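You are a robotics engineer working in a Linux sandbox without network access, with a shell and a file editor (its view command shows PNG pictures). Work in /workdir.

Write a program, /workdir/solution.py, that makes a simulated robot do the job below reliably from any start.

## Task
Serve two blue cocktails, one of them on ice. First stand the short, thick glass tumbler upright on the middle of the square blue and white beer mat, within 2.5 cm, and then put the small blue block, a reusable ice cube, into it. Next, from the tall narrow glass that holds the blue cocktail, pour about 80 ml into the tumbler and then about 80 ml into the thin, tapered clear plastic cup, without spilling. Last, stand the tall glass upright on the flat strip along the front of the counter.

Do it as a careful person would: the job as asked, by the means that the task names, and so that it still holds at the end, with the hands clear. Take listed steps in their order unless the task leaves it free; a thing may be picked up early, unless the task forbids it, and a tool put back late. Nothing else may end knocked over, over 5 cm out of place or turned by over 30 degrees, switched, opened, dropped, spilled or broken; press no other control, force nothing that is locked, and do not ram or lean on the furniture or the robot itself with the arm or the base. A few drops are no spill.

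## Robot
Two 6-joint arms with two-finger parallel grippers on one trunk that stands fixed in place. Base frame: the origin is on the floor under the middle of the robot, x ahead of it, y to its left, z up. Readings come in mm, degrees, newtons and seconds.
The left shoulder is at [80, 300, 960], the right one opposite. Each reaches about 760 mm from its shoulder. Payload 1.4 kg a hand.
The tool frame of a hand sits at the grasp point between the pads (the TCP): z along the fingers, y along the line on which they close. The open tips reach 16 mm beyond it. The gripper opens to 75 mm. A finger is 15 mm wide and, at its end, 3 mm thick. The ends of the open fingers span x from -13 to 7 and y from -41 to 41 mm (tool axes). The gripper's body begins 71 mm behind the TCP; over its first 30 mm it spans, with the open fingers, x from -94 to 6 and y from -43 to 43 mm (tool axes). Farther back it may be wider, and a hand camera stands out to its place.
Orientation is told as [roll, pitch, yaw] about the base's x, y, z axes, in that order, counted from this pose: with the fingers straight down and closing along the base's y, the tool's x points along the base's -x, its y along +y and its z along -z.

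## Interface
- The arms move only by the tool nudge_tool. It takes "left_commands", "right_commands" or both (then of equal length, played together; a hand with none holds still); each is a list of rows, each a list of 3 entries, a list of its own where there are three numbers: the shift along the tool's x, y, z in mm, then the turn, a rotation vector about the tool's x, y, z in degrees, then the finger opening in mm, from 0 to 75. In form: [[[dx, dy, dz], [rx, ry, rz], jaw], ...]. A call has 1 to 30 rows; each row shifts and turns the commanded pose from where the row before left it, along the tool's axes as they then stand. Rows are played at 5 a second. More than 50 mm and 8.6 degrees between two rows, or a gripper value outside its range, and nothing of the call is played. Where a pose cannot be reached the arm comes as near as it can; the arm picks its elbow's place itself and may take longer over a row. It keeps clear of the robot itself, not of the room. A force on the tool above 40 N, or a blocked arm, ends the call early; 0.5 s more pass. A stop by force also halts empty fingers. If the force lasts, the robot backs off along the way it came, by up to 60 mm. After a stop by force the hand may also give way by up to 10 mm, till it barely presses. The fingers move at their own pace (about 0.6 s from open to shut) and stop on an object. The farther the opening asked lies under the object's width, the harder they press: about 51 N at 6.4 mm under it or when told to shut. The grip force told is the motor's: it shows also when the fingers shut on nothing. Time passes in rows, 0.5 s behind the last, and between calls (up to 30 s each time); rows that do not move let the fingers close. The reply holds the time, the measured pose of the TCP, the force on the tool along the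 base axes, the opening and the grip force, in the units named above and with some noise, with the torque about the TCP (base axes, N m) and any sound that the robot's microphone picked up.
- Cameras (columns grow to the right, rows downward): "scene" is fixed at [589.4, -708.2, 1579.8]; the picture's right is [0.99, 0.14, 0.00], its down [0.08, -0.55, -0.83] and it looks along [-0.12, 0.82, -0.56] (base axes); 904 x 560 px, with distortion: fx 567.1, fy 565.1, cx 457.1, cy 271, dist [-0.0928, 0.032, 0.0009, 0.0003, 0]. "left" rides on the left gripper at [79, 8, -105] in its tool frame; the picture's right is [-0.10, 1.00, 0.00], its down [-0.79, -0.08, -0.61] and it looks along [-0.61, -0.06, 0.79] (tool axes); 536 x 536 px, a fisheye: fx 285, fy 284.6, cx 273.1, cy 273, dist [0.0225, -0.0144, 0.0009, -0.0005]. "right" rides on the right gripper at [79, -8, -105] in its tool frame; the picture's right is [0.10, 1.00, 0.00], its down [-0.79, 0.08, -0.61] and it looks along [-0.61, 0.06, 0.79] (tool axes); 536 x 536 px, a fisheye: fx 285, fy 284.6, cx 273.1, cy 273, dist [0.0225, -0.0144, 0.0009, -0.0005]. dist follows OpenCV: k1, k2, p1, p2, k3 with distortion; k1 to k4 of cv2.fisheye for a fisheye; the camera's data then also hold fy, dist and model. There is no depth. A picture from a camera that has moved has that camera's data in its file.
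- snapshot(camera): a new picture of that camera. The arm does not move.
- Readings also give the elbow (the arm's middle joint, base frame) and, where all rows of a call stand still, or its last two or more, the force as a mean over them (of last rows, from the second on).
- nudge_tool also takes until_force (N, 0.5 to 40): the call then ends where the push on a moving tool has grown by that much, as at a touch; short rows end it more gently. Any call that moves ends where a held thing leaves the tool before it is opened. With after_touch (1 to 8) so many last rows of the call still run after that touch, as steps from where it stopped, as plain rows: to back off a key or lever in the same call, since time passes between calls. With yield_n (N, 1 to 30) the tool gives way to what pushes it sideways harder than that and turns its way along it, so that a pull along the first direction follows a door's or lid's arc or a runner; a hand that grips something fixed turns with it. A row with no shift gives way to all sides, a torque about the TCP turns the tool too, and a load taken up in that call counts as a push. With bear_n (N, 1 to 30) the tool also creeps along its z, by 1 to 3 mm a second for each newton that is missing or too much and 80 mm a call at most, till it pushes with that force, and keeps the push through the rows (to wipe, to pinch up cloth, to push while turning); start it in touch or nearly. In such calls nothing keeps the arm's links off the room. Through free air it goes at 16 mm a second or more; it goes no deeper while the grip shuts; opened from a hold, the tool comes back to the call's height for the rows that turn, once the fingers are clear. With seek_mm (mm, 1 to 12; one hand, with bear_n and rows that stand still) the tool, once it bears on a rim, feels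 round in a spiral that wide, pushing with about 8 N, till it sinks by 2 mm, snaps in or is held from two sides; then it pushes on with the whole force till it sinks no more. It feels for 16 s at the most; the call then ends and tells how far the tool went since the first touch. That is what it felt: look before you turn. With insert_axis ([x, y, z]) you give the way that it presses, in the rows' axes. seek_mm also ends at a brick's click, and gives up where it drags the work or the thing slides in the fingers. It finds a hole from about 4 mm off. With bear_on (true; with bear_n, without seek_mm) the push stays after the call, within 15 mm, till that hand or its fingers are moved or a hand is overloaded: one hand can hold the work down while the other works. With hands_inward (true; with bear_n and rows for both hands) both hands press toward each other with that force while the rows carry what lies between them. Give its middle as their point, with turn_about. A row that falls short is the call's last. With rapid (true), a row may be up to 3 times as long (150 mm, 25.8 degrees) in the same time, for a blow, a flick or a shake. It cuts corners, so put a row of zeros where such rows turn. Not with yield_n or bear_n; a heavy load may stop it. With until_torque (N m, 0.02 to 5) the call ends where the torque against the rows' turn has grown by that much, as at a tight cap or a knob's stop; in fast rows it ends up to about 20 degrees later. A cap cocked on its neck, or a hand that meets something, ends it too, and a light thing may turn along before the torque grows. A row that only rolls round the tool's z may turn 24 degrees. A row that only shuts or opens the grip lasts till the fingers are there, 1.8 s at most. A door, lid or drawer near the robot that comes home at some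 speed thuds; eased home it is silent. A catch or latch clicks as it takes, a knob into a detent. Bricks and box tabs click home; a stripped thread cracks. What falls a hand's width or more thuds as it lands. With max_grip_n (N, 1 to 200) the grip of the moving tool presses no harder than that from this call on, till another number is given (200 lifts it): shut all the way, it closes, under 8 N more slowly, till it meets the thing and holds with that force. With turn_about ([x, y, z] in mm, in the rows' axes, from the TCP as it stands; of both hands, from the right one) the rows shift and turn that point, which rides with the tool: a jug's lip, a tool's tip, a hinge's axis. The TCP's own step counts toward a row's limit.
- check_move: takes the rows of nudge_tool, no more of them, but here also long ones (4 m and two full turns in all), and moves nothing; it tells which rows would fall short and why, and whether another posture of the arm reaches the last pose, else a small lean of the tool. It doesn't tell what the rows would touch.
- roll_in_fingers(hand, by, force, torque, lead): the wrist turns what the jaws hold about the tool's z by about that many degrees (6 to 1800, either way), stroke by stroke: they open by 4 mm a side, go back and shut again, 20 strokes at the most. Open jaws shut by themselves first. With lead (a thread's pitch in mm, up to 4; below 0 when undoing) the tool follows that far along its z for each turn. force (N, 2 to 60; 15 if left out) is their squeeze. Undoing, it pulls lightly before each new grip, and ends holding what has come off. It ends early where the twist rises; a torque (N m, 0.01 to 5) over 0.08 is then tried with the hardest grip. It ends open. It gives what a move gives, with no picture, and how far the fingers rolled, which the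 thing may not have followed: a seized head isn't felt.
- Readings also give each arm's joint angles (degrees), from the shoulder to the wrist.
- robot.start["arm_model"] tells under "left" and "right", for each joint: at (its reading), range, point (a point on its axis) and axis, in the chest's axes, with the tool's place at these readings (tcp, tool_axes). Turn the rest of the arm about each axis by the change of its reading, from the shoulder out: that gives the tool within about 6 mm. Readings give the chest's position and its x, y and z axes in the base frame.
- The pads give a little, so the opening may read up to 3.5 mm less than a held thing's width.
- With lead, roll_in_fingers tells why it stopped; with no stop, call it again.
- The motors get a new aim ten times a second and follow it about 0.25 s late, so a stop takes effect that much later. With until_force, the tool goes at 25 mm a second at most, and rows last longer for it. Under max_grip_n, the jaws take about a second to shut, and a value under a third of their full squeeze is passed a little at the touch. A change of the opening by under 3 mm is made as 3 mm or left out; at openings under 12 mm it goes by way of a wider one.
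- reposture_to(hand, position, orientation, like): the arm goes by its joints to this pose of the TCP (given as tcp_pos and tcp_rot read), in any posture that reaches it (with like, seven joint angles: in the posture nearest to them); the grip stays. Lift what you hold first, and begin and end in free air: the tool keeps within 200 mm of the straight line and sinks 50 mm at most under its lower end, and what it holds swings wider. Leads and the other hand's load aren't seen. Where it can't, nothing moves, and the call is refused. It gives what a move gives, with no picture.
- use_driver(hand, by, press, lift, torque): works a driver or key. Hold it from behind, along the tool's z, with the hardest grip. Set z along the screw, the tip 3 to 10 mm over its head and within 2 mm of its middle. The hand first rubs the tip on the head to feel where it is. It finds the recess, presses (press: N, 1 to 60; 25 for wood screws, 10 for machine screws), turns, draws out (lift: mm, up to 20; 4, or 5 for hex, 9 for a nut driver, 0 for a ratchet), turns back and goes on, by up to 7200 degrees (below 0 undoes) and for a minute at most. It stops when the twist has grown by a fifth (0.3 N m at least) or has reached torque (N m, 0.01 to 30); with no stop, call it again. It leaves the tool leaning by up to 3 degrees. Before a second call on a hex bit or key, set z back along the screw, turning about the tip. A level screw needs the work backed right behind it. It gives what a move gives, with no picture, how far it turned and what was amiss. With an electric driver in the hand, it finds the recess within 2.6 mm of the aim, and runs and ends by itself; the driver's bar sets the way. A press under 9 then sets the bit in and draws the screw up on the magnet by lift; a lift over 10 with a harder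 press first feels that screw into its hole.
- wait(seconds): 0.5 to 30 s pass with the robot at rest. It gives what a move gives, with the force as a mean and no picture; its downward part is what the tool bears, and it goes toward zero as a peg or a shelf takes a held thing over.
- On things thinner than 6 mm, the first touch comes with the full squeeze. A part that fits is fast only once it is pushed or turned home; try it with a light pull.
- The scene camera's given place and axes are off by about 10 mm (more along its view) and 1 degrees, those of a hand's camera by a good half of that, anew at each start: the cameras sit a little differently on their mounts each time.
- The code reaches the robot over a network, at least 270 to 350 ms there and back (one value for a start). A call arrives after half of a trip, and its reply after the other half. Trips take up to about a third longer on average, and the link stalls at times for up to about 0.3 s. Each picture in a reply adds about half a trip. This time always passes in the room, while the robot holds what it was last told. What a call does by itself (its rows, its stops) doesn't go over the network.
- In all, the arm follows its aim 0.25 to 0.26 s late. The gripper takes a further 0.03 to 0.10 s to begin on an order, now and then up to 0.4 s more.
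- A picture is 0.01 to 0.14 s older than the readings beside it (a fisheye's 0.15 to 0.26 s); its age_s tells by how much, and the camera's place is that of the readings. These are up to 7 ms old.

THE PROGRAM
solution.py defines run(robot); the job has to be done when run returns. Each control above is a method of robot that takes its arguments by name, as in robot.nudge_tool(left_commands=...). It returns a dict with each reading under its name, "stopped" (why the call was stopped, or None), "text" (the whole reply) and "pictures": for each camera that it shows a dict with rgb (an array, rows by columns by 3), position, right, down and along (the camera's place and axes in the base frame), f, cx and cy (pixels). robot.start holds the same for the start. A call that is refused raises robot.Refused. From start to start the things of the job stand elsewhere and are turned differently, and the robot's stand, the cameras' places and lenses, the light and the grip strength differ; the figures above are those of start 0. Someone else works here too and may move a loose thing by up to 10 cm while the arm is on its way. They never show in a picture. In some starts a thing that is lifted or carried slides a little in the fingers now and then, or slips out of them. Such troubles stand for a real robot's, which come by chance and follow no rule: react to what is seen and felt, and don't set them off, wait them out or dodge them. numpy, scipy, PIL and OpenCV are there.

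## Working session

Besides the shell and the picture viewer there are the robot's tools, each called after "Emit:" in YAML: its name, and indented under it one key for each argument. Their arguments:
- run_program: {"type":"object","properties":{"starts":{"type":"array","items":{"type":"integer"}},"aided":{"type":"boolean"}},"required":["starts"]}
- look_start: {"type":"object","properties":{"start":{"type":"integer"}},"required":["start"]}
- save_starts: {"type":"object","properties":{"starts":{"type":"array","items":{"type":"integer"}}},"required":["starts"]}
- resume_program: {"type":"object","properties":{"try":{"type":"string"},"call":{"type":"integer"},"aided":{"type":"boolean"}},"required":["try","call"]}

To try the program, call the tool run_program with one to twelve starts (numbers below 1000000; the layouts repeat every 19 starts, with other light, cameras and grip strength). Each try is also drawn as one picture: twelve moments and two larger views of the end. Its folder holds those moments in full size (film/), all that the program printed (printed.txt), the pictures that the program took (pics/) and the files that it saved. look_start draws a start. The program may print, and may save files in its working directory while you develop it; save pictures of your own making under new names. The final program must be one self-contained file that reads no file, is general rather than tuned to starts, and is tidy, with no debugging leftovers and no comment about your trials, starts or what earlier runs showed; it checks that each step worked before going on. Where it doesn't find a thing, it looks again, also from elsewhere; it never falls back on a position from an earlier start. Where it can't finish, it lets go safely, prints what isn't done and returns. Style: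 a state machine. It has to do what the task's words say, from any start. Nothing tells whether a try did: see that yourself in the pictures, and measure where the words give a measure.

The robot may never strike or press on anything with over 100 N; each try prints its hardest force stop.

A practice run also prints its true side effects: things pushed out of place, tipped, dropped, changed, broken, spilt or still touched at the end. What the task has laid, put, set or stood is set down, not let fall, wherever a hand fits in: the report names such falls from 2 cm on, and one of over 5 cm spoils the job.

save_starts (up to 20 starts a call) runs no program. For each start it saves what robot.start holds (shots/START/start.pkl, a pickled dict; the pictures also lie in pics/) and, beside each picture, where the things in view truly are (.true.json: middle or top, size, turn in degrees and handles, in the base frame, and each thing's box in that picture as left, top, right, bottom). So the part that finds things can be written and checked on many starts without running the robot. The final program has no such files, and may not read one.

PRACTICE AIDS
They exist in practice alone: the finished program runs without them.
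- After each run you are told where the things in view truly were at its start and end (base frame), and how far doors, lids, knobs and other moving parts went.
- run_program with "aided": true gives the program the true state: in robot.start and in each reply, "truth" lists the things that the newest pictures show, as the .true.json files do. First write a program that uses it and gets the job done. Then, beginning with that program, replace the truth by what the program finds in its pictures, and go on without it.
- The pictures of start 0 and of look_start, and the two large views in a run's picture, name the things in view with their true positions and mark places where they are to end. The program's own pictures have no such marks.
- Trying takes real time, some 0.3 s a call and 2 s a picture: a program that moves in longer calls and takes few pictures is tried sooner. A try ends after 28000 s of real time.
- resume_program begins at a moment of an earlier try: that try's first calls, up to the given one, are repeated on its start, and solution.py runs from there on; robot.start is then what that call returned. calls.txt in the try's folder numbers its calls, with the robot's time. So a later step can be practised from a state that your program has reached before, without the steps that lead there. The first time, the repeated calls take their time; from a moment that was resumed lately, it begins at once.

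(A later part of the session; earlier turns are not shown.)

View /tmp/a.png

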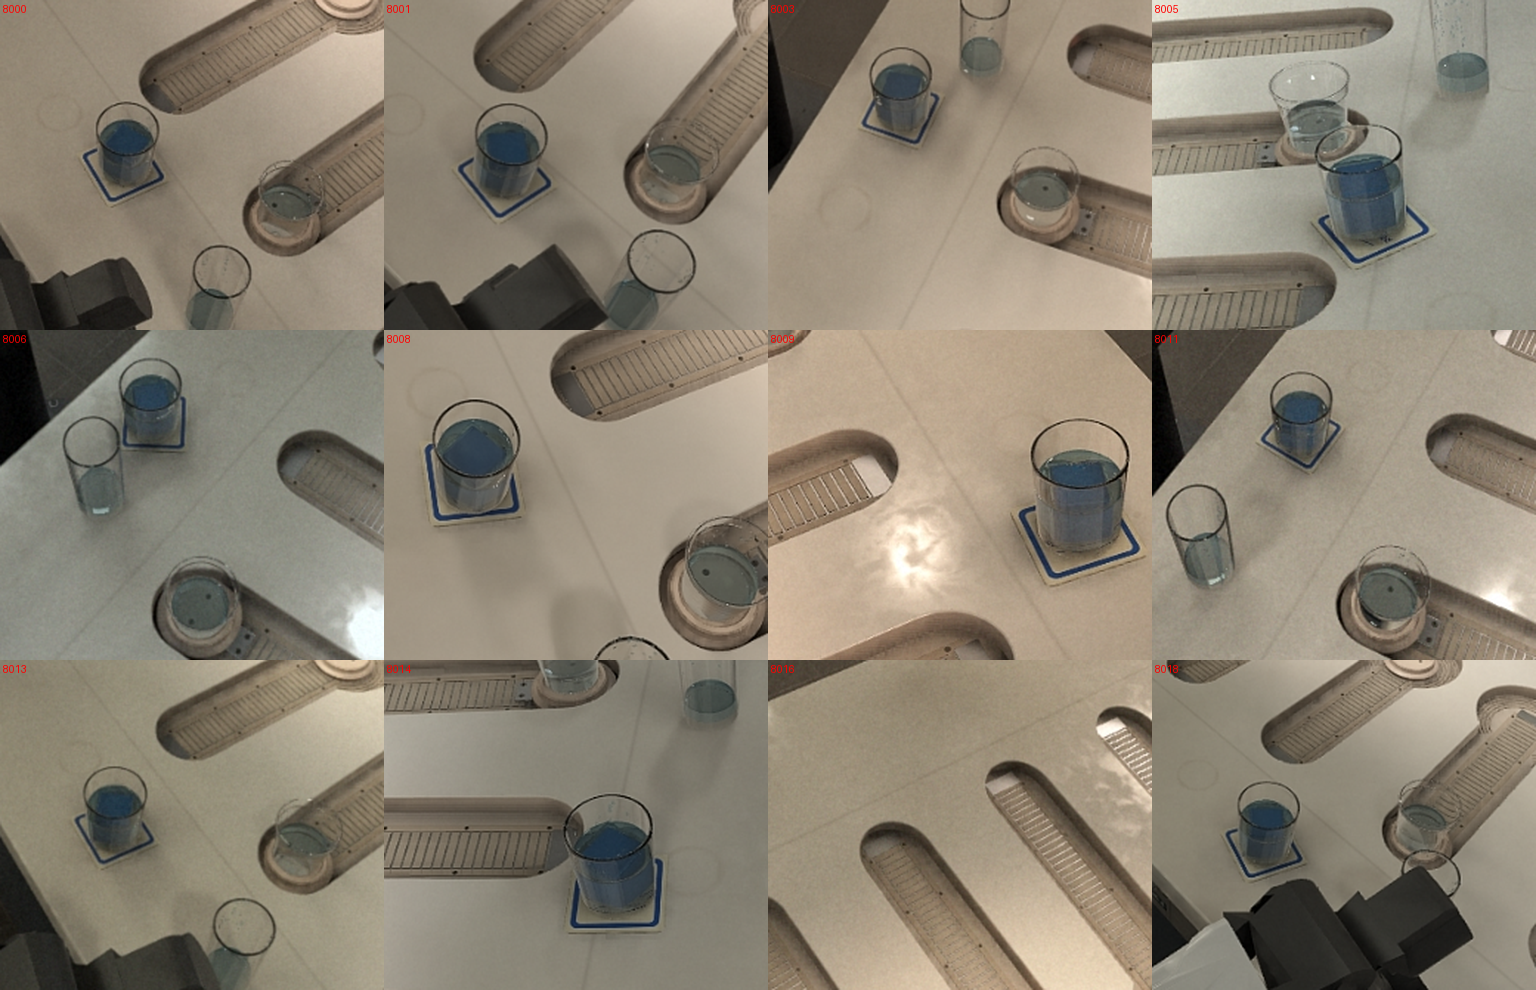

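```bash
cd /workdir && cat src/b_view.py; sed -n 60,295p src/c_shapes.py; cat src/d_fingers.py src/e_arm.py
```

```text
# ---------------------------------------------------------------- pictures

def sample(image, pixels):
    """Bilinear values of a one-channel picture at an array of pixel positions."""
    grid = np.ascontiguousarray(pixels, np.float32).reshape(-1, pixels.shape[-2], 2)
    parts = [cv2.remap(image, grid[i:i + 30000], None, cv2.INTER_LINEAR, borderMode=cv2.BORDER_REPLICATE)
             for i in range(0, len(grid), 30000)]
    return np.concatenate(parts).reshape(pixels.shape[:-1])


class View:
    """One picture with its lens, its pose and the channels in which things are sought."""

    def __init__(self, picture):
        self.position = np.array(picture["position"], float)
        u, _, vt = np.linalg.svd(np.array([picture["right"], picture["down"], picture["along"]], float).T)
        self.axes = u @ vt
        self.focal = np.array([picture["f"], picture.get("fy", picture["f"])], float)
        self.middle = np.array([picture["cx"], picture["cy"]], float)
        self.dist = np.array(picture.get("dist", np.zeros(5)), float)
        self.fisheye = picture.get("model") == "fisheye"
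        self.tilt_play = 4.0 if self.fisheye else 0.5
        self.rgb = np.asarray(picture["rgb"])[..., :3].astype(np.float32)
        self.size = np.array(self.rgb.shape[1::-1])
        smooth = cv2.GaussianBlur(self.rgb, (0, 0), 0.6)
        red, green, blue = cv2.split(smooth)
        self.channels = {
            "dark": -np.log(smooth.mean(2) + 12),
            "bright": np.log(smooth.mean(2) + 12),
            "shade": -smooth.mean(2) / (np.percentile(smooth[::8, ::8], 75) + 1),
            "blue": (blue - red) / (blue + red + 25),
            "not red": -(red / (cv2.dilate(cv2.blur(red, (5, 5)), np.ones((15, 15))) + 20)) ** 2,
        }
        self.usable = np.zeros(self.rgb.shape[:2], np.uint8)
        self.usable[3:-3, 3:-3] = 1
        if self.fisheye:
            rows, cols = np.indices(self.usable.shape)
            self.usable[np.hypot(cols - self.middle[0], rows - self.middle[1]) > 1.1 * self.focal[0]] = 0

    def lens(self, points):
        """Pixels of points given in the camera's axes."""
        x, y, z = np.moveaxis(points, -1, 0)
        k = self.dist.tolist()
        if self.fisheye:
            r = np.hypot(x, y) + 1e-9
            t = np.arctan2(r, z)
            s = t * t
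            gain = t * (1 + s * (k[0] + s * (k[1] + s * (k[2] + s * k[3])))) / r
            a, b = x * gain, y * gain
        else:
            z = np.maximum(z, 1.0)
            x, y = x / z, y / z
            s = np.minimum(x * x + y * y, 2.0)
            gain = 1 + s * (k[0] + s * (k[1] + s * k[4]))
            a = x * gain + 2 * k[2] * x * y + k[3] * (s + 2 * x * x)
            b = y * gain + k[2] * (s + 2 * y * y) + 2 * k[3] * x * y
        return np.stack([a, b], -1) * self.focal.astype(a.dtype) + self.middle.astype(a.dtype)

    def project(self, points):
        return self.lens((points - self.position.astype(points.dtype)) @ self.axes.astype(points.dtype))

    def rays(self, pixels):
        """Unit directions, in the base frame, of the rays through pixels."""
        wanted = (np.asarray(pixels, float) - self.middle) / self.focal
        flat = wanted.copy()
        for _ in range(8):
            r = np.linalg.norm(flat, axis=-1, keepdims=True) + 1e-12
            if self.fisheye:
                ray = np.concatenate([flat / r * np.sin(r), np.cos(r)], -1)
            else:
                ray = np.concatenate([flat, np.ones_like(r)], -1)
            flat = flat + wanted - (self.lens(ray) - self.middle) / self.focal
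        return unit(ray) @ self.axes.T

    def sees(self, pixels):
        index = np.clip(np.rint(pixels).astype(int), 0, self.size - 1)
        return self.usable[index[..., 1], index[..., 0]] > 0

    def hide(self, pixels, margin=4):
        """Marks the convex hull of some pixels as not to be used."""
        hull = cv2.convexHull(np.rint(np.clip(pixels, -2000, 2000)).astype(np.int32))
        cv2.fillConvexPoly(self.usable, hull, 0)
        cv2.polylines(self.usable, [hull], True, 0, 2 * margin)

    def pixel_size(self, point):
        return float(np.linalg.norm(point - self.position) / self.focal[0])
        if not len(places):
            return []
        scores, best = self.scores(view, places), []
        for _ in range(count):
            best.append(places[np.argmax(scores)])
            scores[np.linalg.norm(places[:, :3] - best[-1][:3], axis=1) < 9] = -1
        return best


class Vessel(Shape):
    """A glass or cup, recognised by the dark ring of its rim."""

    def __init__(self, radius, height, ring, line_width, contrast, **traits):
        self.radius, self.height, self.ring = radius, height, ring
        self.line_width, self.contrast = line_width, contrast
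        vars(self).update(traits)

    def outline(self, eye, count=72):
        angles = np.arange(count) * 360.0 / count
        return self.ring * heading(angles) + (self.height - 0.5) * UP, heading(angles + 90)


class Cup(Vessel):
    """The plastic cup. Its thin rim shows dark or bright, and it may stand in the bright collar of a carrier."""

    slack, lowest_view, farthest_view, lifts = 0.8, 22.0, 380.0, (-18, -9, 0, 9, 18)

    def __init__(self):
        super().__init__(radius=41.0, height=75.0, ring=41.0, line_width=1.2, contrast=0.05, foot=-5.0)
        self.collar = Vessel(radius=34.0, height=4.0, ring=33.5, line_width=4.0, contrast=0.05, channel="bright")

    def response(self, before, here, after):
        return np.abs(here - (before + after) / 2)

    def clearness(self, before, here, after):
        strength = np.maximum(here - np.maximum(before, after), 0.7 * (np.minimum(before, after) - here))
        return np.clip(strength / self.contrast, 0, 1)

    def marks(self, view, pixels, normals, traced):
        """Only a thin dark line that lies right on the ring counts, and best so on an even ground."""
        steps = np.arange(-20, 21) / 4
        profile = profiles(view, self, pixels, normals, steps, np.arange(-3, 4))
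        before, here, after = profile[:, 1:26], profile[:, 8:33], profile[:, 15:40]
        best = np.arange(len(pixels)), np.argmax(here - (before + after) / 2, 1)
        marks = (np.abs(best[1] - 12) <= 3) * np.clip((here - np.maximum(before, after))[best] / 0.02, 0, 1)
        return (0.12 + marks * np.where(np.abs(profile[:, 0] - profile[:, -1]) < 0.15, 1, 0.5)) * view.sees(pixels)

    def scores(self, view, places):
        return line_scores(view, self, places, self.slack) + 0.5 * line_scores(view, self.collar, places, 1.5)


class Mat(Shape):
    """The beer mat, recognised by its printed blue frame."""

    channel, line_width, contrast = "blue", 5.0, 0.12
    radius, height, frame = 66.0, 2.0, 39.3
    yaws, yaw_play, slack = np.arange(8) * 11.25, 30.0, 3.5

    def outline(self, eye):
        out = heading(np.repeat(np.arange(4) * 90.0, 12))
        along = np.cross(UP, out)
        return self.frame * out + np.tile(np.linspace(-31, 31, 12), 4)[:, None] * along + self.height * UP, along


class Cube(Shape):
    """The ice cube, recognised by its blue silhouette."""

    channel, contrast = "not red", 0.12
    radius, height, half, rounding = 32.0, 45.0, 22.5, 2.3
    yaw_play, weight, lowest_view = 30.0, 0.8, 10.0

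    def outline(self, eye):
        middle, core = self.half * UP, self.half - self.rounding
        points, tangents = [], []
        for i, j in itertools.combinations(range(3), 2):
            for a, b in itertools.product((-1, 1), repeat=2):
                first, second = a * np.eye(3)[i], b * np.eye(3)[j]
                facing = [(eye - middle) @ n > self.half for n in (first, second)]
                if facing[0] == facing[1]:
                    continue
                along, edge = np.cross(first, second), middle + core * (first + second)
                out = unit(np.cross(along, edge - eye))
                if out @ (first + second) < 0:
                    along, out = -along, -out
                points.append(edge + self.rounding * out + np.linspace(-18, 18, 12)[:, None] * along)
                tangents.append(np.tile(-along, (12, 1)))
        return np.concatenate(points), np.concatenate(tangents)

    def candidates(self, view, region, heights, count=3):
        """Places under the blue patches that are nearest in size to the cube, each at several yaws."""
        blue = cv2.morphologyEx((view.channels["blue"] > 0.17) * view.usable, cv2.MORPH_OPEN, np.ones((7, 7)))
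        _, _, stats, middles = cv2.connectedComponentsWithStats(blue)
        patches = []
        for area, ray in zip(stats[1:, 4], view.rays(middles[1:])):
            middle = view.position + ray * (heights.mean() + self.half - view.position[2]) / ray[2]
            misfit = abs(np.log(area * view.pixel_size(middle) ** 2 / 3000))
            if ray[2] < 0 and misfit < 1.2 and np.all((region[0] < middle[:2]) & (middle[:2] < region[1])):
                patches.append((misfit, *middle))
        return [np.array([x, y, z - self.half, yaw]) for _, x, y, z in sorted(patches)[:count] for yaw in (0, 30, 60)]

    def hull(self):
        return np.stack(combinations(*[np.linspace(-self.half, self.half, 3)] * 3), 1) + self.half * UP

    def reaches(self, view):
        return (14, 8, 4, 2, 1.5) if view.fisheye else (5, 3, 2, 1.5)


TUMBLER = Vessel(radius=40.0, height=92.0, ring=38.8, line_width=2.8, contrast=0.15, weight=2.6)
TUMBLER_FLOOR = Vessel(radius=33.0, height=9.0, ring=32.3, line_width=2.0, contrast=0.15, lowest_view=5.0)
GLASS = Vessel(radius=32.0, height=150.0, ring=31.0, line_width=2.0, contrast=0.15, weight=5.2)
CUP, MAT, CUBE = Cup(), Mat(), Cube()
SHAPES = {"mat": MAT, "cube": CUBE, "glass": GLASS, "tumbler": TUMBLER, "cup": CUP}


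def profiles(view, shape, pixels, normals, steps, spread=(-1, 0, 1)):
    """The picture across an outline at each of its pixels, averaged a little way along it."""
    path = pixels[:, None] + steps[None, :, None] * normals[:, None]
    return np.mean([sample(view.channels[shape.channel], path + k * across(normals)[:, None]) for k in spread], 0)


def trace(view, shape, pixels, normals, reach, flank):
    """For each outline point: the offset along its normal to the best line or edge, and how clear that is."""
    side = int(round(2 * flank))
    steps = np.arange(-int(2 * reach) - 2 * side - 1, int(2 * reach) + 2 * side + 2) / 2
    profile = profiles(view, shape, pixels, normals, steps)
    triple, steps = (profile[:, :-2 * side], profile[:, side:-side], profile[:, 2 * side:]), steps[side:-side]
    response, clearness = shape.response(*triple), shape.clearness(*triple)
    merit = response * (0.3 + clearness) * (1 - 0.3 * (steps / (reach + 1)) ** 2)
    best = np.arange(len(pixels)), side + np.argmax(merit[:, side:-side], 1)
    near = np.abs(steps - steps[best[1], None]) <= side / 2 + 0.5
    mass = near * (np.maximum(response - 0.4 * response[best][:, None], 0) + 1e-9)
    return mass @ steps / mass.sum(1), clearness[best] * view.sees(pixels)


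def solve(residuals, start, weights, spread, centre, scale):
    """Robust least squares; each unknown is also drawn to `centre`. Returns the unknowns and their covariance."""
    x = np.array(start, float)
    for _ in range(4):
        r = residuals(x)
        slope = np.stack([(residuals(x + 0.01 * e) - r) / 0.01 for e in np.eye(len(x))], 1)
        w = weights / (1 + (r / scale) ** 2) ** 2 / scale ** 2
        covariance = np.linalg.inv(slope.T @ (slope * w[:, None]) + np.diag(spread ** -2.0))
        x -= covariance @ (slope.T @ (w * r) + (x - centre) * spread ** -2.0)
    return x, covariance


class Sighting(NamedTuple):
    place: np.ndarray        # x, y, z of the foot, yaw
    tilt: np.ndarray         # seeming tilt about x and y
    covariance: np.ndarray   # of x, y, z and the tilt
    score: float             # share of the visible outline that was found


def fit_outline(view, shape, pose_for, start, spread, reaches):
    """Fits the unknowns from which pose_for() makes a shape's foot and axes to the shape's outline in a picture.

    Returns them, their covariance and the share of the visible outline that was found.
    """
    x = start

    def pixels_for(local, x):
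        return view.project(posed(local, *pose_for(x)))

    for reach in reaches:
        foot, axes = pose_for(x)
        local, tangents = shape.outline((view.position - foot) @ axes)
        pixels = pixels_for(local, x)
        normals = across(pixels_for(local + 0.1 * tangents, x) - pixels)
        offsets, weights = trace(view, shape, pixels, normals, reach, shape.flank(view, foot))
        targets = pixels + offsets[:, None] * normals

        def residuals(x):
            return dot(pixels_for(local, x) - targets, normals)

        x, covariance = solve(residuals, x, weights, spread, start, 0.5 + 0.3 * reach)
    marks = shape.marks(view, pixels_for(local, x), normals, weights * (np.abs(residuals(x)) < 1.0))
    return x, covariance, float(marks.sum() / max(np.sum(view.sees(pixels)), 0.7 * len(pixels)))


def fit(view, shape, place):
    """Fits a standing shape to a picture. It may seem raised and tilted, as from a camera whose pose is off."""
    def pose_for(x):
        axes = turn([x[4], x[5], 0]) @ turn([0, 0, x[3]])
        return x[:3] + shape.height * (UP - axes[:, 2]), axes

    spread = np.array([50, 50, 20, shape.yaw_play, view.tilt_play, view.tilt_play], float)
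    x, covariance, score = fit_outline(view, shape, pose_for, np.r_[place, 0.0, 0.0], spread, shape.reaches(view))
    return Sighting(x[:4], x[4:], np.delete(np.delete(covariance, 3, 0), 3, 1), score)


def line_maps(view, shape, flank, slack, window):
    """How clearly a line runs through each pixel of a window, for twelve directions."""
    (left, top), (right, bottom) = window
    image = view.channels[shape.channel][top:bottom, left:right]
    maps = []

    def shifted(picture, by):
        return cv2.warpAffine(picture, np.float32([[1, 0, by[0]], [0, 1, by[1]]]), picture.shape[::-1],
                              borderMode=cv2.BORDER_REPLICATE)

    for normal in heading(np.arange(12) * 15.0)[:, :2]:
        along = 1.3 * np.array([normal[1], -normal[0]])
        smooth = (image + shifted(image, along) + shifted(image, -along)) / 3
        ridge = shape.clearness(shifted(smooth, -flank * normal), smooth, shifted(smooth, flank * normal))
        maps.append(np.max([shifted(ridge, k * normal) for k in np.linspace(-slack, slack, 2 * int(slack) + 3)], 0))
    return np.stack(maps) * view.usable[top:bottom, left:right]


def line_scores(view, shape, places, slack):
    """How much of a shape that is drawn in lines shows at each of many places."""
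    local, tangents = (part[::2].astype(np.float32) for part in shape.outline(None))
    forward, left = (heading(places[:, 3:] + k).astype(np.float32) for k in (0, 90))
    pixels = view.project(places[:, None, :3].astype(np.float32) + local[:, :1] * forward + local[:, 1:2] * left
                          + local[:, 2:] * UP.astype(np.float32))
    along = np.roll(pixels, -1, 1) - np.roll(pixels, 1, 1)
    direction = np.rint(np.degrees(np.arctan2(along[..., 0], -along[..., 1])) / 15).astype(int) % 12
    index = np.clip(np.rint(pixels).astype(int), 0, view.size - 1)
    window = np.maximum(index.min((0, 1)) - 8, 0), np.minimum(index.max((0, 1)) + 8, view.size)
    maps = line_maps(view, shape, shape.flank(view, np.median(places, 0)[:3]), slack, window)
    index -= window[0]
    return maps[direction, index[..., 1], index[..., 0]].mean(1)


def find(view, shape, region, lifts, leeway, expected=None):
    """Sightings of an upright shape within a region ((x, y) to (x, y)) or at an expected place, the best first.

    It is sought at the given `lifts` above its true height, and may turn out to seem `leeway` above or below it.
    """
    level = COUNTER + shape.foot
    places = shape.candidates(view, np.array(region, float), level + np.array(lifts, float))
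    if expected is not None:
        places.append(expected)
    sightings = [fit(view, shape, place) for place in places]
    return sorted((s for s in sightings
                   if abs(s.place[2] - level) < leeway and np.hypot(*s.tilt) < 11 and shape.measurable(view, s.place)),
                  key=lambda s: 0.15 * abs(s.place[2] - level) / leeway - s.score)


# ---------------------------------------------------------------- the gripper's own shape

# The outline of one finger as its camera sees it: x, y from the pad, z in tool axes.
FINGER_EDGE = np.array([[6, 21.7, -45], [6, 7.4, -10.8], [6, 2.7, 16], [6, 0, 16], [-6.7, 0, 16], [-35.8, 0, -25]])
FINGER = np.array([[x, y, z] for z, wide, thick in ((16, -7, 3), (2, -17, 5.5), (-11, -26, 7.5), (-25, -42, 13),
                                                    (-48, -90, 23), (-71, -94, 25))
                   for x in (6, (6 + wide) / 2, wide) for y in (0, thick)], float)
PALM = np.stack(combinations(np.linspace(-94, 8, 5), np.linspace(-48, 48, 5), (-62, -101)), 1)
# Balls (x, y, z, radius) around the gripper's motor, the camera and the camera's bracket.
BALLS = np.array([[-44, 0, -120, 40], [-44, 0, -160, 42], [79, 0, -105, 18], [50, 0, -117, 14], [20, 0, -128, 14.0]])
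MIRROR = np.array([1, -1, 1])


class Silhouette(Shape):
    channel, contrast = "shade", 0.25


def both_fingers(points, opening):
    points = points + [0, opening / 2, 0]
    return np.concatenate([points, points * MIRROR])


def find_mount(view, opening):
    """How a hand's camera is shifted and turned on its mount, from the fingers in a view posed in tool axes.

    Also returns the share of the fingers' outline that was found.
    """
    counts = (10, 6, 2, 4, 10)
    edges = list(zip(FINGER_EDGE, FINGER_EDGE[1:], counts))
    points = both_fingers(np.concatenate([np.linspace(a, b, n + 2)[1:-1] for a, b, n in edges]), opening)
    tangents = np.concatenate([np.tile(unit(b - a), (n, 1)) for a, b, n in edges])
    tangents = np.concatenate([tangents, -tangents * MIRROR])

    def pixels_for(x, points=points):
        return view.lens((points - view.position - x[:3]) @ view.axes @ turn(x[3:]))

    x = np.zeros(6)
    normals = across(pixels_for(x, points + 0.1 * tangents) - pixels_for(x))
    shifts = np.stack(combinations(*[np.arange(-16, 16.1, 2)] * 3), 1)
    pixels, dark = view.lens((points - view.position - shifts[:, None]) @ view.axes), view.channels["dark"]
    steps = sample(dark, pixels - 2.5 * normals) - sample(dark, pixels + 2.5 * normals)
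    x[:3] = shifts[np.argmax(np.clip(steps, -0.5, 0.5).mean(1))]
    for reach in (5, 3, 2):
        pixels = pixels_for(x)
        offsets, weights = trace(view, Silhouette(), pixels, normals, reach, 1.0)
        targets = pixels + offsets[:, None] * normals

        def residuals(x):
            return dot(pixels_for(x) - targets, normals)

        x, _ = solve(residuals, x, weights, np.array([6, 6, 6, 0.4, 0.4, 0.4]), np.zeros(6), 0.5 + 0.3 * reach)
    return x[:3], turn(x[3:]), float(np.mean(weights * (np.abs(residuals(x)) < 1.0)))


# ---------------------------------------------------------------- arms

class Arm:
    """Closed-form kinematics of one arm, for many tool poses at once."""

    STIFFNESS = np.array([80.0, 80.0, 90.0, 10.0, 10.0, 10.0]) * 1000   # N mm per radian, of each joint

    def __init__(self, model, chest, side):
        joints = [i for i, axis in enumerate(model["axis"]) if np.any(axis)]
        points, axes = np.array(model["point"])[joints] + chest, np.array(model["axis"])[joints]
        wrist = points[4] + axes[4] * ((points[5] - points[4]) @ axes[4])
        tcp, tool = np.array(model["tcp"]) + chest, np.array(model["tool_axes"]).T
        self.side = side
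        self.base = at_height(points[0], points[1][2])
        self.links = np.linalg.norm(np.diff([self.base, points[1], points[2], points[3], wrist], axis=0), axis=1)
        self.wrist = (wrist - tcp) @ tool
        self.limits = np.array(model["range"], float)[joints]
        self.zero = np.zeros(6)
        self.zero = np.array(model["at"])[joints] - self.posture(tcp, tool)[0]
        self.limits[2, 0] = self.zero[2] + 12   # keeps the elbow from straightening

    def posture(self, position, axes):
        """Joint angles, points on the joints' axes, and those axes. Too far a pose gives a stretched arm."""
        offset, upper, fore, drop = self.links
        wrist = position + axes @ self.wrist
        out = unit((wrist - self.base) * [1, 1, 0])
        left, finger, closing = np.cross(UP, out), axes[..., 2], axes[..., 1]
        down = unit(finger - left * dot(finger, left)[..., None])
        shoulder, bend = self.base + offset * out, wrist - drop * down
        span = np.linalg.norm(bend - shoulder, axis=-1)

        def from_vertical(vector):
            return np.arctan2(dot(vector, out), vector[..., 2]) % (2 * np.pi)

        def corner(a, b, opposite):
            return np.arccos(np.clip((a * a + b * b - opposite * opposite) / (2 * a * b), -1, 1))

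        lean, flex = from_vertical(bend - shoulder) - corner(upper, span, fore), np.pi - corner(upper, fore, span)
        elbow = shoulder + upper * (np.sin(lean)[..., None] * out + np.cos(lean)[..., None] * UP)
        hinge = np.cross(down, left)
        angles = np.degrees(np.stack([
            -self.side * np.arctan2(out[..., 1], out[..., 0]), lean, flex, from_vertical(down) - lean - flex,
            self.side * np.arcsin(np.clip(dot(finger, left), -1, 1)),
            -self.side * np.arctan2(dot(closing, hinge), dot(closing, np.cross(hinge, finger)))], -1))
        points = np.stack([self.base + 0 * wrist, shoulder, elbow, bend, wrist, wrist], -2)
        lines = np.stack([-self.side * UP + 0 * wrist, left, left, left, self.side * hinge, -self.side * finger], -2)
        return angles + self.zero, points, lines

    def ease(self, angles):
        """How far joint angles lie inside the arm's range; below 0 they are out of reach."""
        return np.minimum(angles - self.limits[:, 0], self.limits[:, 1] - angles).min(-1)

    def within_range(self, angles):
        """The nearest angles that the arm can take. Too straight an elbow is bent at the cost of reach alone."""
        missing = np.maximum(self.limits[2, 0] - angles[..., 2:3], 0)
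        return np.clip(angles + missing * [0, -0.5, 1, -0.5, 0, 0], *self.limits.T)

    def pose(self, angles):
        """Position and axes of the tool at these joint angles."""
        offset, upper, fore, drop = self.links
        swing, lean, flex, bend, fold, roll = np.moveaxis(np.radians(angles - self.zero)[..., None], -2, 0)
        out = heading(-self.side * np.degrees(swing[..., 0]))
        left = np.cross(UP, out)
        first, second, down = (np.sin(a) * out + np.cos(a) * UP for a in (lean, lean + flex, lean + flex + bend))
        finger, hinge = np.cos(fold) * down + np.sin(self.side * fold) * left, np.cross(down, left)
        closing = np.cos(roll) * np.cross(hinge, finger) - np.sin(self.side * roll) * hinge
        axes = np.stack([np.cross(closing, finger), closing, finger], -1)
        return self.base + offset * out + upper * first + fore * second + drop * down - axes @ self.wrist, axes

    def give(self, position, axes, weight, centre):
        """How far each joint gives way under a weight (N) that hangs at `centre` (tool axes)."""
        _, points, lines = self.posture(position, axes)
        levers = np.cross(lines, (position + axes @ centre)[..., None, :] - points)[..., 2]
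        return np.degrees(-np.asarray(weight)[..., None] * levers / self.STIFFNESS)
```

```bash
cd /workdir/dev && for s in 82 24 27; do V=1 python3 fuzz.py $s $((s+1)) | cut -c1-1400; echo; done
```

```text
6 82 FAIL 33 False None 0 {'tumbler': 0, 'cup': 0} events 1 setbacks 10 ['no room can be made for the cube', 'no room can be made for the cube']
 can be made for the cube; recover; take_cube; Setback: no room can be made for the cube; recover; take_cube; Setback: no room can be made for the cube; recover; take_cube; Setback: no room can be made for the cube; recover; take_cube; Setback: no room can be made for the cube; recover; take_cube; Setback: no room can be made for the cube; recover; take_cube; Setback: no room can be made for the cube; recover; take_cube; Setback: no room can be made for the cube; give_up; Poured into the tumbler: 0 ml; Poured into the cup: 0 ml; Not done: putting the ice cube into the tumbler; Not done: pouring into the tumbler; Not done: pouring into the cup; Not done: standing the tall glass on the strip;  ['slip cube'] {'mat': array([621., -45., 900., 125.]), 'cube': array([542.,  60., 900.,  81.]), 'glass': array([ 505., -168.,  900.,   85.]), 'tumbler': array([621., -45., 900., -51.]), 'cup': array([ 700., -205.,  895.,  -90.])}

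5 24 FAIL 33 True None 0 {'tumbler': 77, 'cup': 98} events 1 setbacks 1 ['the glass slipped out']
prepare; survey; take_tumbler; place_tumbler; take_cube; lower_cube; check_ice; take_glass; aim_pour; gauge_glass; tip_glass 200 200 1.9; gauge_glass; aim_pour; gauge_glass; tip_glass 154 153 2.2; gauge_glass; aim_pour; gauge_glass; tip_glass 123 120 2.4; gauge_glass; aim_pour; gauge_glass; tip_glass 69 67 2.5;   ! slip glass; Setback: the glass slipped out; recover; survey; take_glass; gauge_glass; aim_pour; gauge_glass; tip_glass 69 67 4.6; gauge_glass; stand_glass 25 26 3.4; finish; Poured into the tumbler: 77 ml; Poured into the cup: 94 ml;  ['slip glass'] {'mat': array([ 449., -241.,  900.,   87.]), 'cube': array([ 449., -241.,  900.,  -47.]), 'glass': array([ 528., -390.,  900.,  131.]), 'tumbler': array([ 449., -241.,  900.,  175.]), 'cup': array([ 700., -305.,  895.,  -90.])}

8 27 FAIL 48 True None 0 {'tumbler': 0, 'cup': 0} events 2 setbacks 10 ['there is no place for the glass', 'there is no place for the glass']
 place for the glass; recover; aim_pour; gauge_glass; stand_glass 200 204 1.9; Setback: there is no place for the glass; recover; aim_pour; gauge_glass; stand_glass 200 202 1.9; Setback: there is no place for the glass; recover; aim_pour; gauge_glass; stand_glass 200 203 1.9; Setback: there is no place for the glass; recover; aim_pour; gauge_glass; stand_glass 200 201 1.9; Setback: there is no place for the glass; recover; aim_pour; gauge_glass; stand_glass 200 199 1.9; Setback: there is no place for the glass; give_up; Poured into the tumbler: 0 ml; Poured into the cup: 0 ml; Not done: pouring into the tumbler; Not done: pouring into the cup; Not done: standing the tall glass on the strip;  ['moved mat', 'slid glass'] {'mat': array([ 556.,    7.,  900.,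 -111.]), 'cube': array([556.,   7., 900., -81.]), 'glass': array([ 517., -165.,  900.,   86.]), 'tumbler': array([ 556.,    7.,  900., -108.]), 'cup': array([ 700., -305.,  895.,  -90.])}
```

```bash
cd /workdir/dev && cat > /tmp/f82.py <<'EOF'
import sys; sys.path.insert(0,'/workdir/dev')
import fuzz,numpy as np
mod0=fuzz.module
def module2():
    m=mod0(); g=m.Planner.grasp; sa=m.Crew.stand_at
    def g2(p,hands,name,onward):
        log=[]
        def on(h,l):
            r=onward(h,l); log.append((h.name[0],int(l.pitch),round(float(r),1))); return r
        r=g(p,hands,name,on)
        if name=='cube': print('grasp',name,p.world.places[name].round(),[h.name for h in hands],r and (r.hand.name,r.load.pitch,round(r.merit,1)),log,file=sys.stderr)
        return r
    m.Planner.grasp=g2
    return m
fuzz.module=module2
fuzz.dry(82%19,82,.6)
EOF
python3 /tmp/f82.py 2>&1 | cut -c1-330 | head -30
```

```text
grasp cube [460.  74. 900.  81.] ['left', 'right'] ('right', np.float64(56.0), np.float64(-4.5)) [('l', 40, -14.2), ('l', 44, -14.2), ('l', 48, -14.2), ('l', 52, -14.2), ('l', 56, -14.2), ('l', 17, -14.2), ('l', 24, -14.2), ('l', 30, -14.2), ('l', 35, -14.2), ('r', 40, -14.2), ('r', 44, -14.2), ('r', 48, -14.0), ('r', 52, -0.9),
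grasp cube [460.  74. 900.  81.] ['left', 'right'] ('right', np.float64(56.0), np.float64(-4.5)) [('l', 40, -14.2), ('l', 44, -14.2), ('l', 48, -14.2), ('l', 52, -14.2), ('l', 56, -14.2), ('l', 17, -14.2), ('l', 24, -14.2), ('l', 30, -14.2), ('l', 35, -14.2), ('r', 40, -14.2), ('r', 44, -14.2), ('r', 48, -14.0), ('r', 52, -0.9),
grasp cube [460.  74. 900.  81.] ['right'] ('right', np.float64(56.0), np.float64(-3.9)) [('r', 40, -14.2), ('r', 44, -14.2), ('r', 48, -14.0), ('r', 52, -0.9), ('r', 56, 10.0)]
grasp cube [587. -17. 900.  81.] ['left', 'right'] None []
grasp cube [587. -17. 900.  81.] ['left', 'right'] None []
grasp cube [587. -17. 900.  81.] ['left', 'right'] None []
grasp cube [587. -17. 900.  81.] ['left', 'right'] ('left', np.float64(52.0), np.float64(-3.1)) [('l', 52, 10.0), ('l', 56, 6.6), ('r', 52, 10.0), ('r', 56, 6.6)]
grasp cube [587. -17. 900.  81.] ['left', 'right'] ('left', np.float64(52.0), np.float64(-3.1)) [('l', 52, 10.0), ('l', 56, 6.6), ('r', 52, 10.0), ('r', 56, 6.6)]
grasp cube [587. -17. 900.  81.] ['left'] ('left', np.float64(52.0), np.float64(-2.4)) [('l', 52, 10.0), ('l', 56, 6.6)]
grasp cube [542.  60. 900.  81.] ['left', 'right'] None [('l', 35, -14.2), ('l', 40, -14.2), ('l', 44, -14.2), ('l', 48, -14.2), ('l', 52, -14.2), ('l', 56, -14.2)]
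grasp cube [542.  60. 900.  81.] ['left', 'right'] None [('l', 35, -14.2), ('l', 40, -14.2), ('l', 44, -14.2), ('l', 48, -14.2), ('l', 52, -14.2), ('l', 56, -14.2)]
grasp cube [542.  60. 900.  81.] ['left', 'right'] ('left', np.float64(35.0), np.float64(0.5)) [('l', 35, 10.0), ('l', 40, 10.0), ('l', 44, 10.0), ('l', 48, 10.0), ('l', 52, 10.0), ('l', 56, 6.6)]
grasp cube [542.  60. 900.  81.] ['left', 'right'] ('left', np.float64(35.0), np.float64(0.5)) [('l', 35, 10.0), ('l', 40, 10.0), ('l', 44, 10.0), ('l', 48, 10.0), ('l', 52, 10.0), ('l', 56, 6.6)]
grasp cube [542.  60. 900.  81.] ['left'] ('left', np.float64(35.0), np.float64(1.0)) [('l', 35, 10.0), ('l', 40, 10.0), ('l', 44, 10.0), ('l', 48, 10.0), ('l', 52, 10.0), ('l', 56, 6.6)]
grasp cube [542.  60. 900.  81.] ['left', 'right'] None [('l', 35, -14.2), ('l', 40, -14.2), ('l', 44, -14.2), ('l', 48, -14.2), ('l', 52, -14.2), ('l', 56, -14.2)]
grasp cube [542.  60. 900.  81.] ['left', 'right'] None [('l', 35, -14.2), ('l', 40, -14.2), ('l', 44, -14.2), ('l', 48, -14.2), ('l', 52, -14.2), ('l', 56, -14.2)]
grasp cube [542.  60. 900.  81.] ['left', 'right'] ('left', np.float64(35.0), np.float64(0.9)) [('l', 35, 10.0), ('l', 40, 10.0), ('l', 44, 10.0), ('l', 48, 10.0), ('l', 52, 10.0), ('l', 56, 6.6)]
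grasp cube [542.  60. 900.  81.] ['left', 'right'] ('left', np.float64(35.0), np.float64(0.9)) [('l', 35, 10.0), ('l', 40, 10.0), ('l', 44, 10.0), ('l', 48, 10.0), ('l', 52, 10.0), ('l', 56, 6.6)]
grasp cube [542.  60. 900.  81.] ['left'] ('left', np.float64(35.0), np.float64(1.0)) [('l', 35, 10.0), ('l', 40, 10.0), ('l', 44, 10.0), ('l', 48, 10.0), ('l', 52, 10.0), ('l', 56, 6.6)]
grasp cube [542.  60. 900.  81.] ['left', 'right'] None [('l', 35, -14.2), ('l', 40, -14.2), ('l', 44, -14.2), ('l', 48, -14.2), ('l', 52, -14.2), ('l', 56, -14.2)]
grasp cube [542.  60. 900.  81.] ['left', 'right'] None [('l', 35, -14.2), ('l', 40, -14.2), ('l', 44, -14.2), ('l', 48, -14.2), ('l', 52, -14.2), ('l', 56, -14.2)]
grasp cube [542.  60. 900.  81.] ['left', 'right'] ('left', np.float64(35.0), np.float64(0.9)) [('l', 35, 10.0), ('l', 40, 10.0), ('l', 44, 10.0), ('l', 48, 10.0), ('l', 52, 10.0), ('l', 56, 6.6)]
grasp cube [542.  60. 900.  81.] ['left', 'right'] ('left', np.float64(35.0), np.float64(0.9)) [('l', 35, 10.0), ('l', 40, 10.0), ('l', 44, 10.0), ('l', 48, 10.0), ('l', 52, 10.0), ('l', 56, 6.6)]
grasp cube [542.  60. 900.  81.] ['left'] ('left', np.float64(35.0), np.float64(1.0)) [('l', 35, 10.0), ('l', 40, 10.0), ('l', 44, 10.0), ('l', 48, 10.0), ('l', 52, 10.0), ('l', 56, 6.6)]
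grasp cube [542.  60. 900.  81.] ['left', 'right'] None [('l', 35, -14.2), ('l', 40, -14.2), ('l', 44, -14.2), ('l', 48, -14.2), ('l', 52, -14.2), ('l', 56, -14.2)]
grasp cube [542.  60. 900.  81.] ['left', 'right'] None [('l', 35, -14.2), ('l', 40, -14.2), ('l', 44, -14.2), ('l', 48, -14.2), ('l', 52, -14.2), ('l', 56, -14.2)]
grasp cube [542.  60. 900.  81.] ['left', 'right'] None [('l', 35, -14.2), ('l', 40, -14.2), ('l', 44, -14.2), ('l', 48, -14.2), ('l', 52, -14.2), ('l', 56, -14.2)]
grasp cube [542.  60. 900.  81.] ['left', 'right'] None [('l', 35, -14.2), ('l', 40, -14.2), ('l', 44, -14.2), ('l', 48, -14.2), ('l', 52, -14.2), ('l', 56, -14.2)]
grasp cube [542.  60. 900.  81.] ['left', 'right'] None [('l', 35, -14.2), ('l', 40, -14.2), ('l', 44, -14.2), ('l', 48, -14.2), ('l', 52, -14.2), ('l', 56, -14.2)]
grasp cube [542.  60. 900.  81.] ['left', 'right'] None [('l', 35, -14.2), ('l', 40, -14.2), ('l', 44, -14.2), ('l', 48, -14.2), ('l', 52, -14.2), ('l', 56, -14.2)]
```

```bash
cd /workdir && python3 - <<'EOF'
def sub(f,a,b,n=1):
    s=open(f).read(); assert s.count(a)==n,(f,a,s.count(a)); open(f,'w').write(s.replace(a,b))
sub('src/k_job.py','''            if planner.grasp(hands, name, lambda hand, load: planner.placing(hand, load, self.handy_spots(name))[1]):
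                break
            self.move_away(other, name)
        self.crew.carry(name, self.handy_spots(name))

    def handy_spots(self, name):
        """Free places that both hands reach."""
        return self.planner.free_spots(name, [-40, 0], np.arange(-150, 151, 30))
''','''            spots = self.handy_spots(name, onward)
            if planner.grasp(hands, name, lambda hand, load: planner.placing(hand, load, spots)[1]):
                break
            self.move_away(other, name)
        self.crew.carry(name, self.handy_spots(name, onward))

    def handy_spots(self, name, onward):
        """Free places for a thing that both hands reach; if there are any, those from which the job can go on."""
        places, spots, handy = self.world.places, self.planner.free_spots(name, [-40, 0], np.arange(-150, 151, 30)), []
        place = places[name]
        for spot in spots:
            places[name] = np.r_[spot, place[3]]
            if self.planner.grasp(self.crew.hands, name, onward):
                handy.append(spot)
        places[name] = place
        return handy or spots
''')
sub('src/k_job.py','''        ys = np.arange(-480, 241, 30) if not self.thirsty() else np.arange(-90, 91, 30)
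        crew.stand_at(self.planner.free_spots("glass", [-20, 0, 20], ys))
''','''        crew.stand_at(self.planner.free_spots("glass", [-20, 0, 20], np.arange(-480, 241, 30)))
''')
EOF
cd dev; (timeout 570 python3 fuzz.py 0 90 2>&1 | tail -20) & (sleep 3; timeout 565 python3 fuzz.py 90 180 2>&1 | tail -20); wait; echo done
```

```text
5 24 FAIL 33 True None 0 {'tumbler': 77, 'cup': 98} events 1 setbacks 1 ['the glass slipped out']
done
```

```bash
cd /workdir/dev && sed -e "s/if n==S\['held'\] or n=='cube'/if (n=='tumbler' and W.strip is not None and 'tumbler' not in W.confirmed) or n==S['held'] or n=='cube'/" -e "s/chance(.03,'slip '/chance(.5,'slip '/" fuzz.py > /tmp/fz.py && cp /tmp/fz.py fz_lost.py && V=1 python3 fz_lost.py 3 5 | cut -c1-900; (for s in 2 3 4; do python3 fake.py $s | grep -v Poured | grep -v "setbacks 0"; done) & (sleep 2; for s in 5 6; do python3 fake.py $s | grep -v Poured | grep -v "setbacks 0"; done; python3 fake.py 0 | grep -v Poured | cut -c1-130); wait
```

```text
3 3 FAIL 9 False None 122 {'tumbler': 0, 'cup': 0} events 2 setbacks 1 ['the tumbler slipped out']
prepare; survey;   ! moved; take_tumbler; place_tumbler;   ! slip tumbler; Setback: the tumbler slipped out; recover; survey; The tumbler can't be found; survey; The tumbler can't be found; survey; The tumbler can't be found; give_up; Poured into the tumbler: 0 ml; Poured into the cup: 0 ml; Not done: standing the tumbler on the mat; Not done: putting the ice cube into the tumbler; Not done: pouring into the tumbler; Not done: pouring into the cup; Not done: standing the tall glass on the strip;  ['moved tumbler', 'slip tumbler'] {'mat': array([ 598., -153.,  900., -112.]), 'cube': array([ 428., -219.,  900., -167.]), 'glass': array([ 526., -380.,  900.,   35.]), 'tumbler': array([500.,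 -80., 900.,  65.]), 'cup': array([ 700., -355.,  895.,  -90.])}
4 4 FAIL 8 False None 301 {'tumbler': 0, 'cup': 0} events 1 setbacks 1 ['the tumbler slipped out']
prepare; survey; take_tumbler;   ! slip tumbler; Setback: the tumbler slipped out; recover; survey; The tumbler can't be found; survey; The tumbler can't be found; survey; The tumbler can't be found; give_up; Poured into the tumbler: 0 ml; Poured into the cup: 0 ml; Not done: standing the tumbler on the mat; Not done: putting the ice cube into the tumbler; Not done: pouring into the tumbler; Not done: pouring into the cup; Not done: standing the tall glass on the strip;  ['slip tumbler'] {'mat': array([ 480., -211.,  900.,    4.]), 'cube': array([ 543., -113.,  900.,  -67.]), 'glass': array([ 566., -443.,  900., -123.]), 'tumbler': array([585.,  71., 900., -19.]), 'cup': array([ 700., -255.,  895.,  -90.])}
0 t 230 pics 32 cpu 5.3 ['tumbler:l48', 'cube:l52', 'fall 28', 'glass:r75'] setbacks 0 {'tumbler': 78, 'cup': 80} 
1 t 224 pics 33 cpu 4.1 ['tumbler:r57', 'cube:r40', 'fall 23', 'glass:r75'] setbacks 0 {'tumbler': 78, 'cup': 80} 
2 t 252 pics 34 cpu 5.3 ['tumbler:r51', 'glass:r75', 'cube:r35', 'fall 21', 'glass:r75'] setbacks 0 {'tumbler': 78, 'cup': 80} 
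3 t 207 pics 33 cpu 3.2 ['tumbler:r48', 'cube:r44', 'fall 24', 'glass:r75'] setbacks 0 {'tumbler': 78, 'cup': 80} 
4 t 226 pics 33 cpu 4.4 ['tumbler:r57', 'cube:r30', 'fall 19', 'glass:r75'] setbacks 0 {'tumbler': 78, 'cup': 80} 
5 t 220 pics 32 cpu 3.7 ['tumbler:r54', 'cube:r24', 'fall 17', 'glass:r75'] setbacks 0 {'tumbler': 78, 'cup': 80} 
6 t 231 pics 32 cpu 2.7 ['tumbler:l60', 'cube:r56', 'fall 30', 'glass:r75'] setbacks 0 {'tumbler': 78, 'cup': 80} 
7 t 230 pics 33 cpu 3.5 ['tumbler:l44', 'cube:l44', 'fall 24', 'glass:r75'] setbacks 0 {'tumbler': 78, 'cup': 80} 
8 t 228 pics 32 cpu 2.7 ['tumbler:l51', 'cube:l52', 'fall 28', 'glass:r75'] setbacks 0 {'tumbler': 78, 'cup': 80} 
9 t 230 pics 32 cpu 3.5 ['tumbler:l48', 'cube:l56', 'fall 30', 'glass:r75'] setbacks 0 {'tumbler': 78, 'cup': 80} 
10 t 227 pics 32 cpu 3.5 ['tumbler:l44', 'cube:l35', 'fall 21', 'glass:r75'] setbacks 0 {'tumbler': 78, 'cup': 80} 
11 t 220 pics 32 cpu 3.1 ['tumbler:r48', 'cube:r48', 'fall 26', 'glass:r75'] setbacks 0 {'tumbler': 78, 'cup': 80} 
12 t 229 pics 32 cpu 4.0 ['tumbler:l48', 'cube:r30', 'fall 19', 'glass:r75'] setbacks 0 {'tumbler': 78, 'cup': 80} 
13 t 223 pics 32 cpu 3.3 ['tumbler:l48', 'cube:l35', 'fall 21', 'glass:r75'] setbacks 0 {'tumbler': 78, 'cup': 80} 
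14 t 232 pics 33 cpu 3.3 ['tumbler:l44', 'cube:l48', 'fall 26', 'glass:r75'] setbacks 0 {'tumbler': 78, 'cup': 80} 
15 t 260 pics 34 cpu 3.4 ['tumbler:l51', 'glass:l75', 'cube:l52', 'fall 28', 'glass:r75'] setbacks 0 {'tumbler': 78, 'cup': 80} 
16 t 233 pics 32 cpu 3.0 ['tumbler:l48', 'cube:r44', 'fall 24', 'glass:r75'] setbacks 0 {'tumbler': 78, 'cup': 80} 
17 t 218 pics 32 cpu 4.9 ['tumbler:r44', 'cube:r30', 'fall 19', 'glass:r75'] setbacks 0 {'tumbler': 78, 'cup': 80} 
18 t 209 pics 32 cpu 3.5 ['tumbler:r48', 'cube:r52', 'fall 28', 'glass:r75'] setbacks 0 {'tumbler': 78, 'cup': 80} 
```

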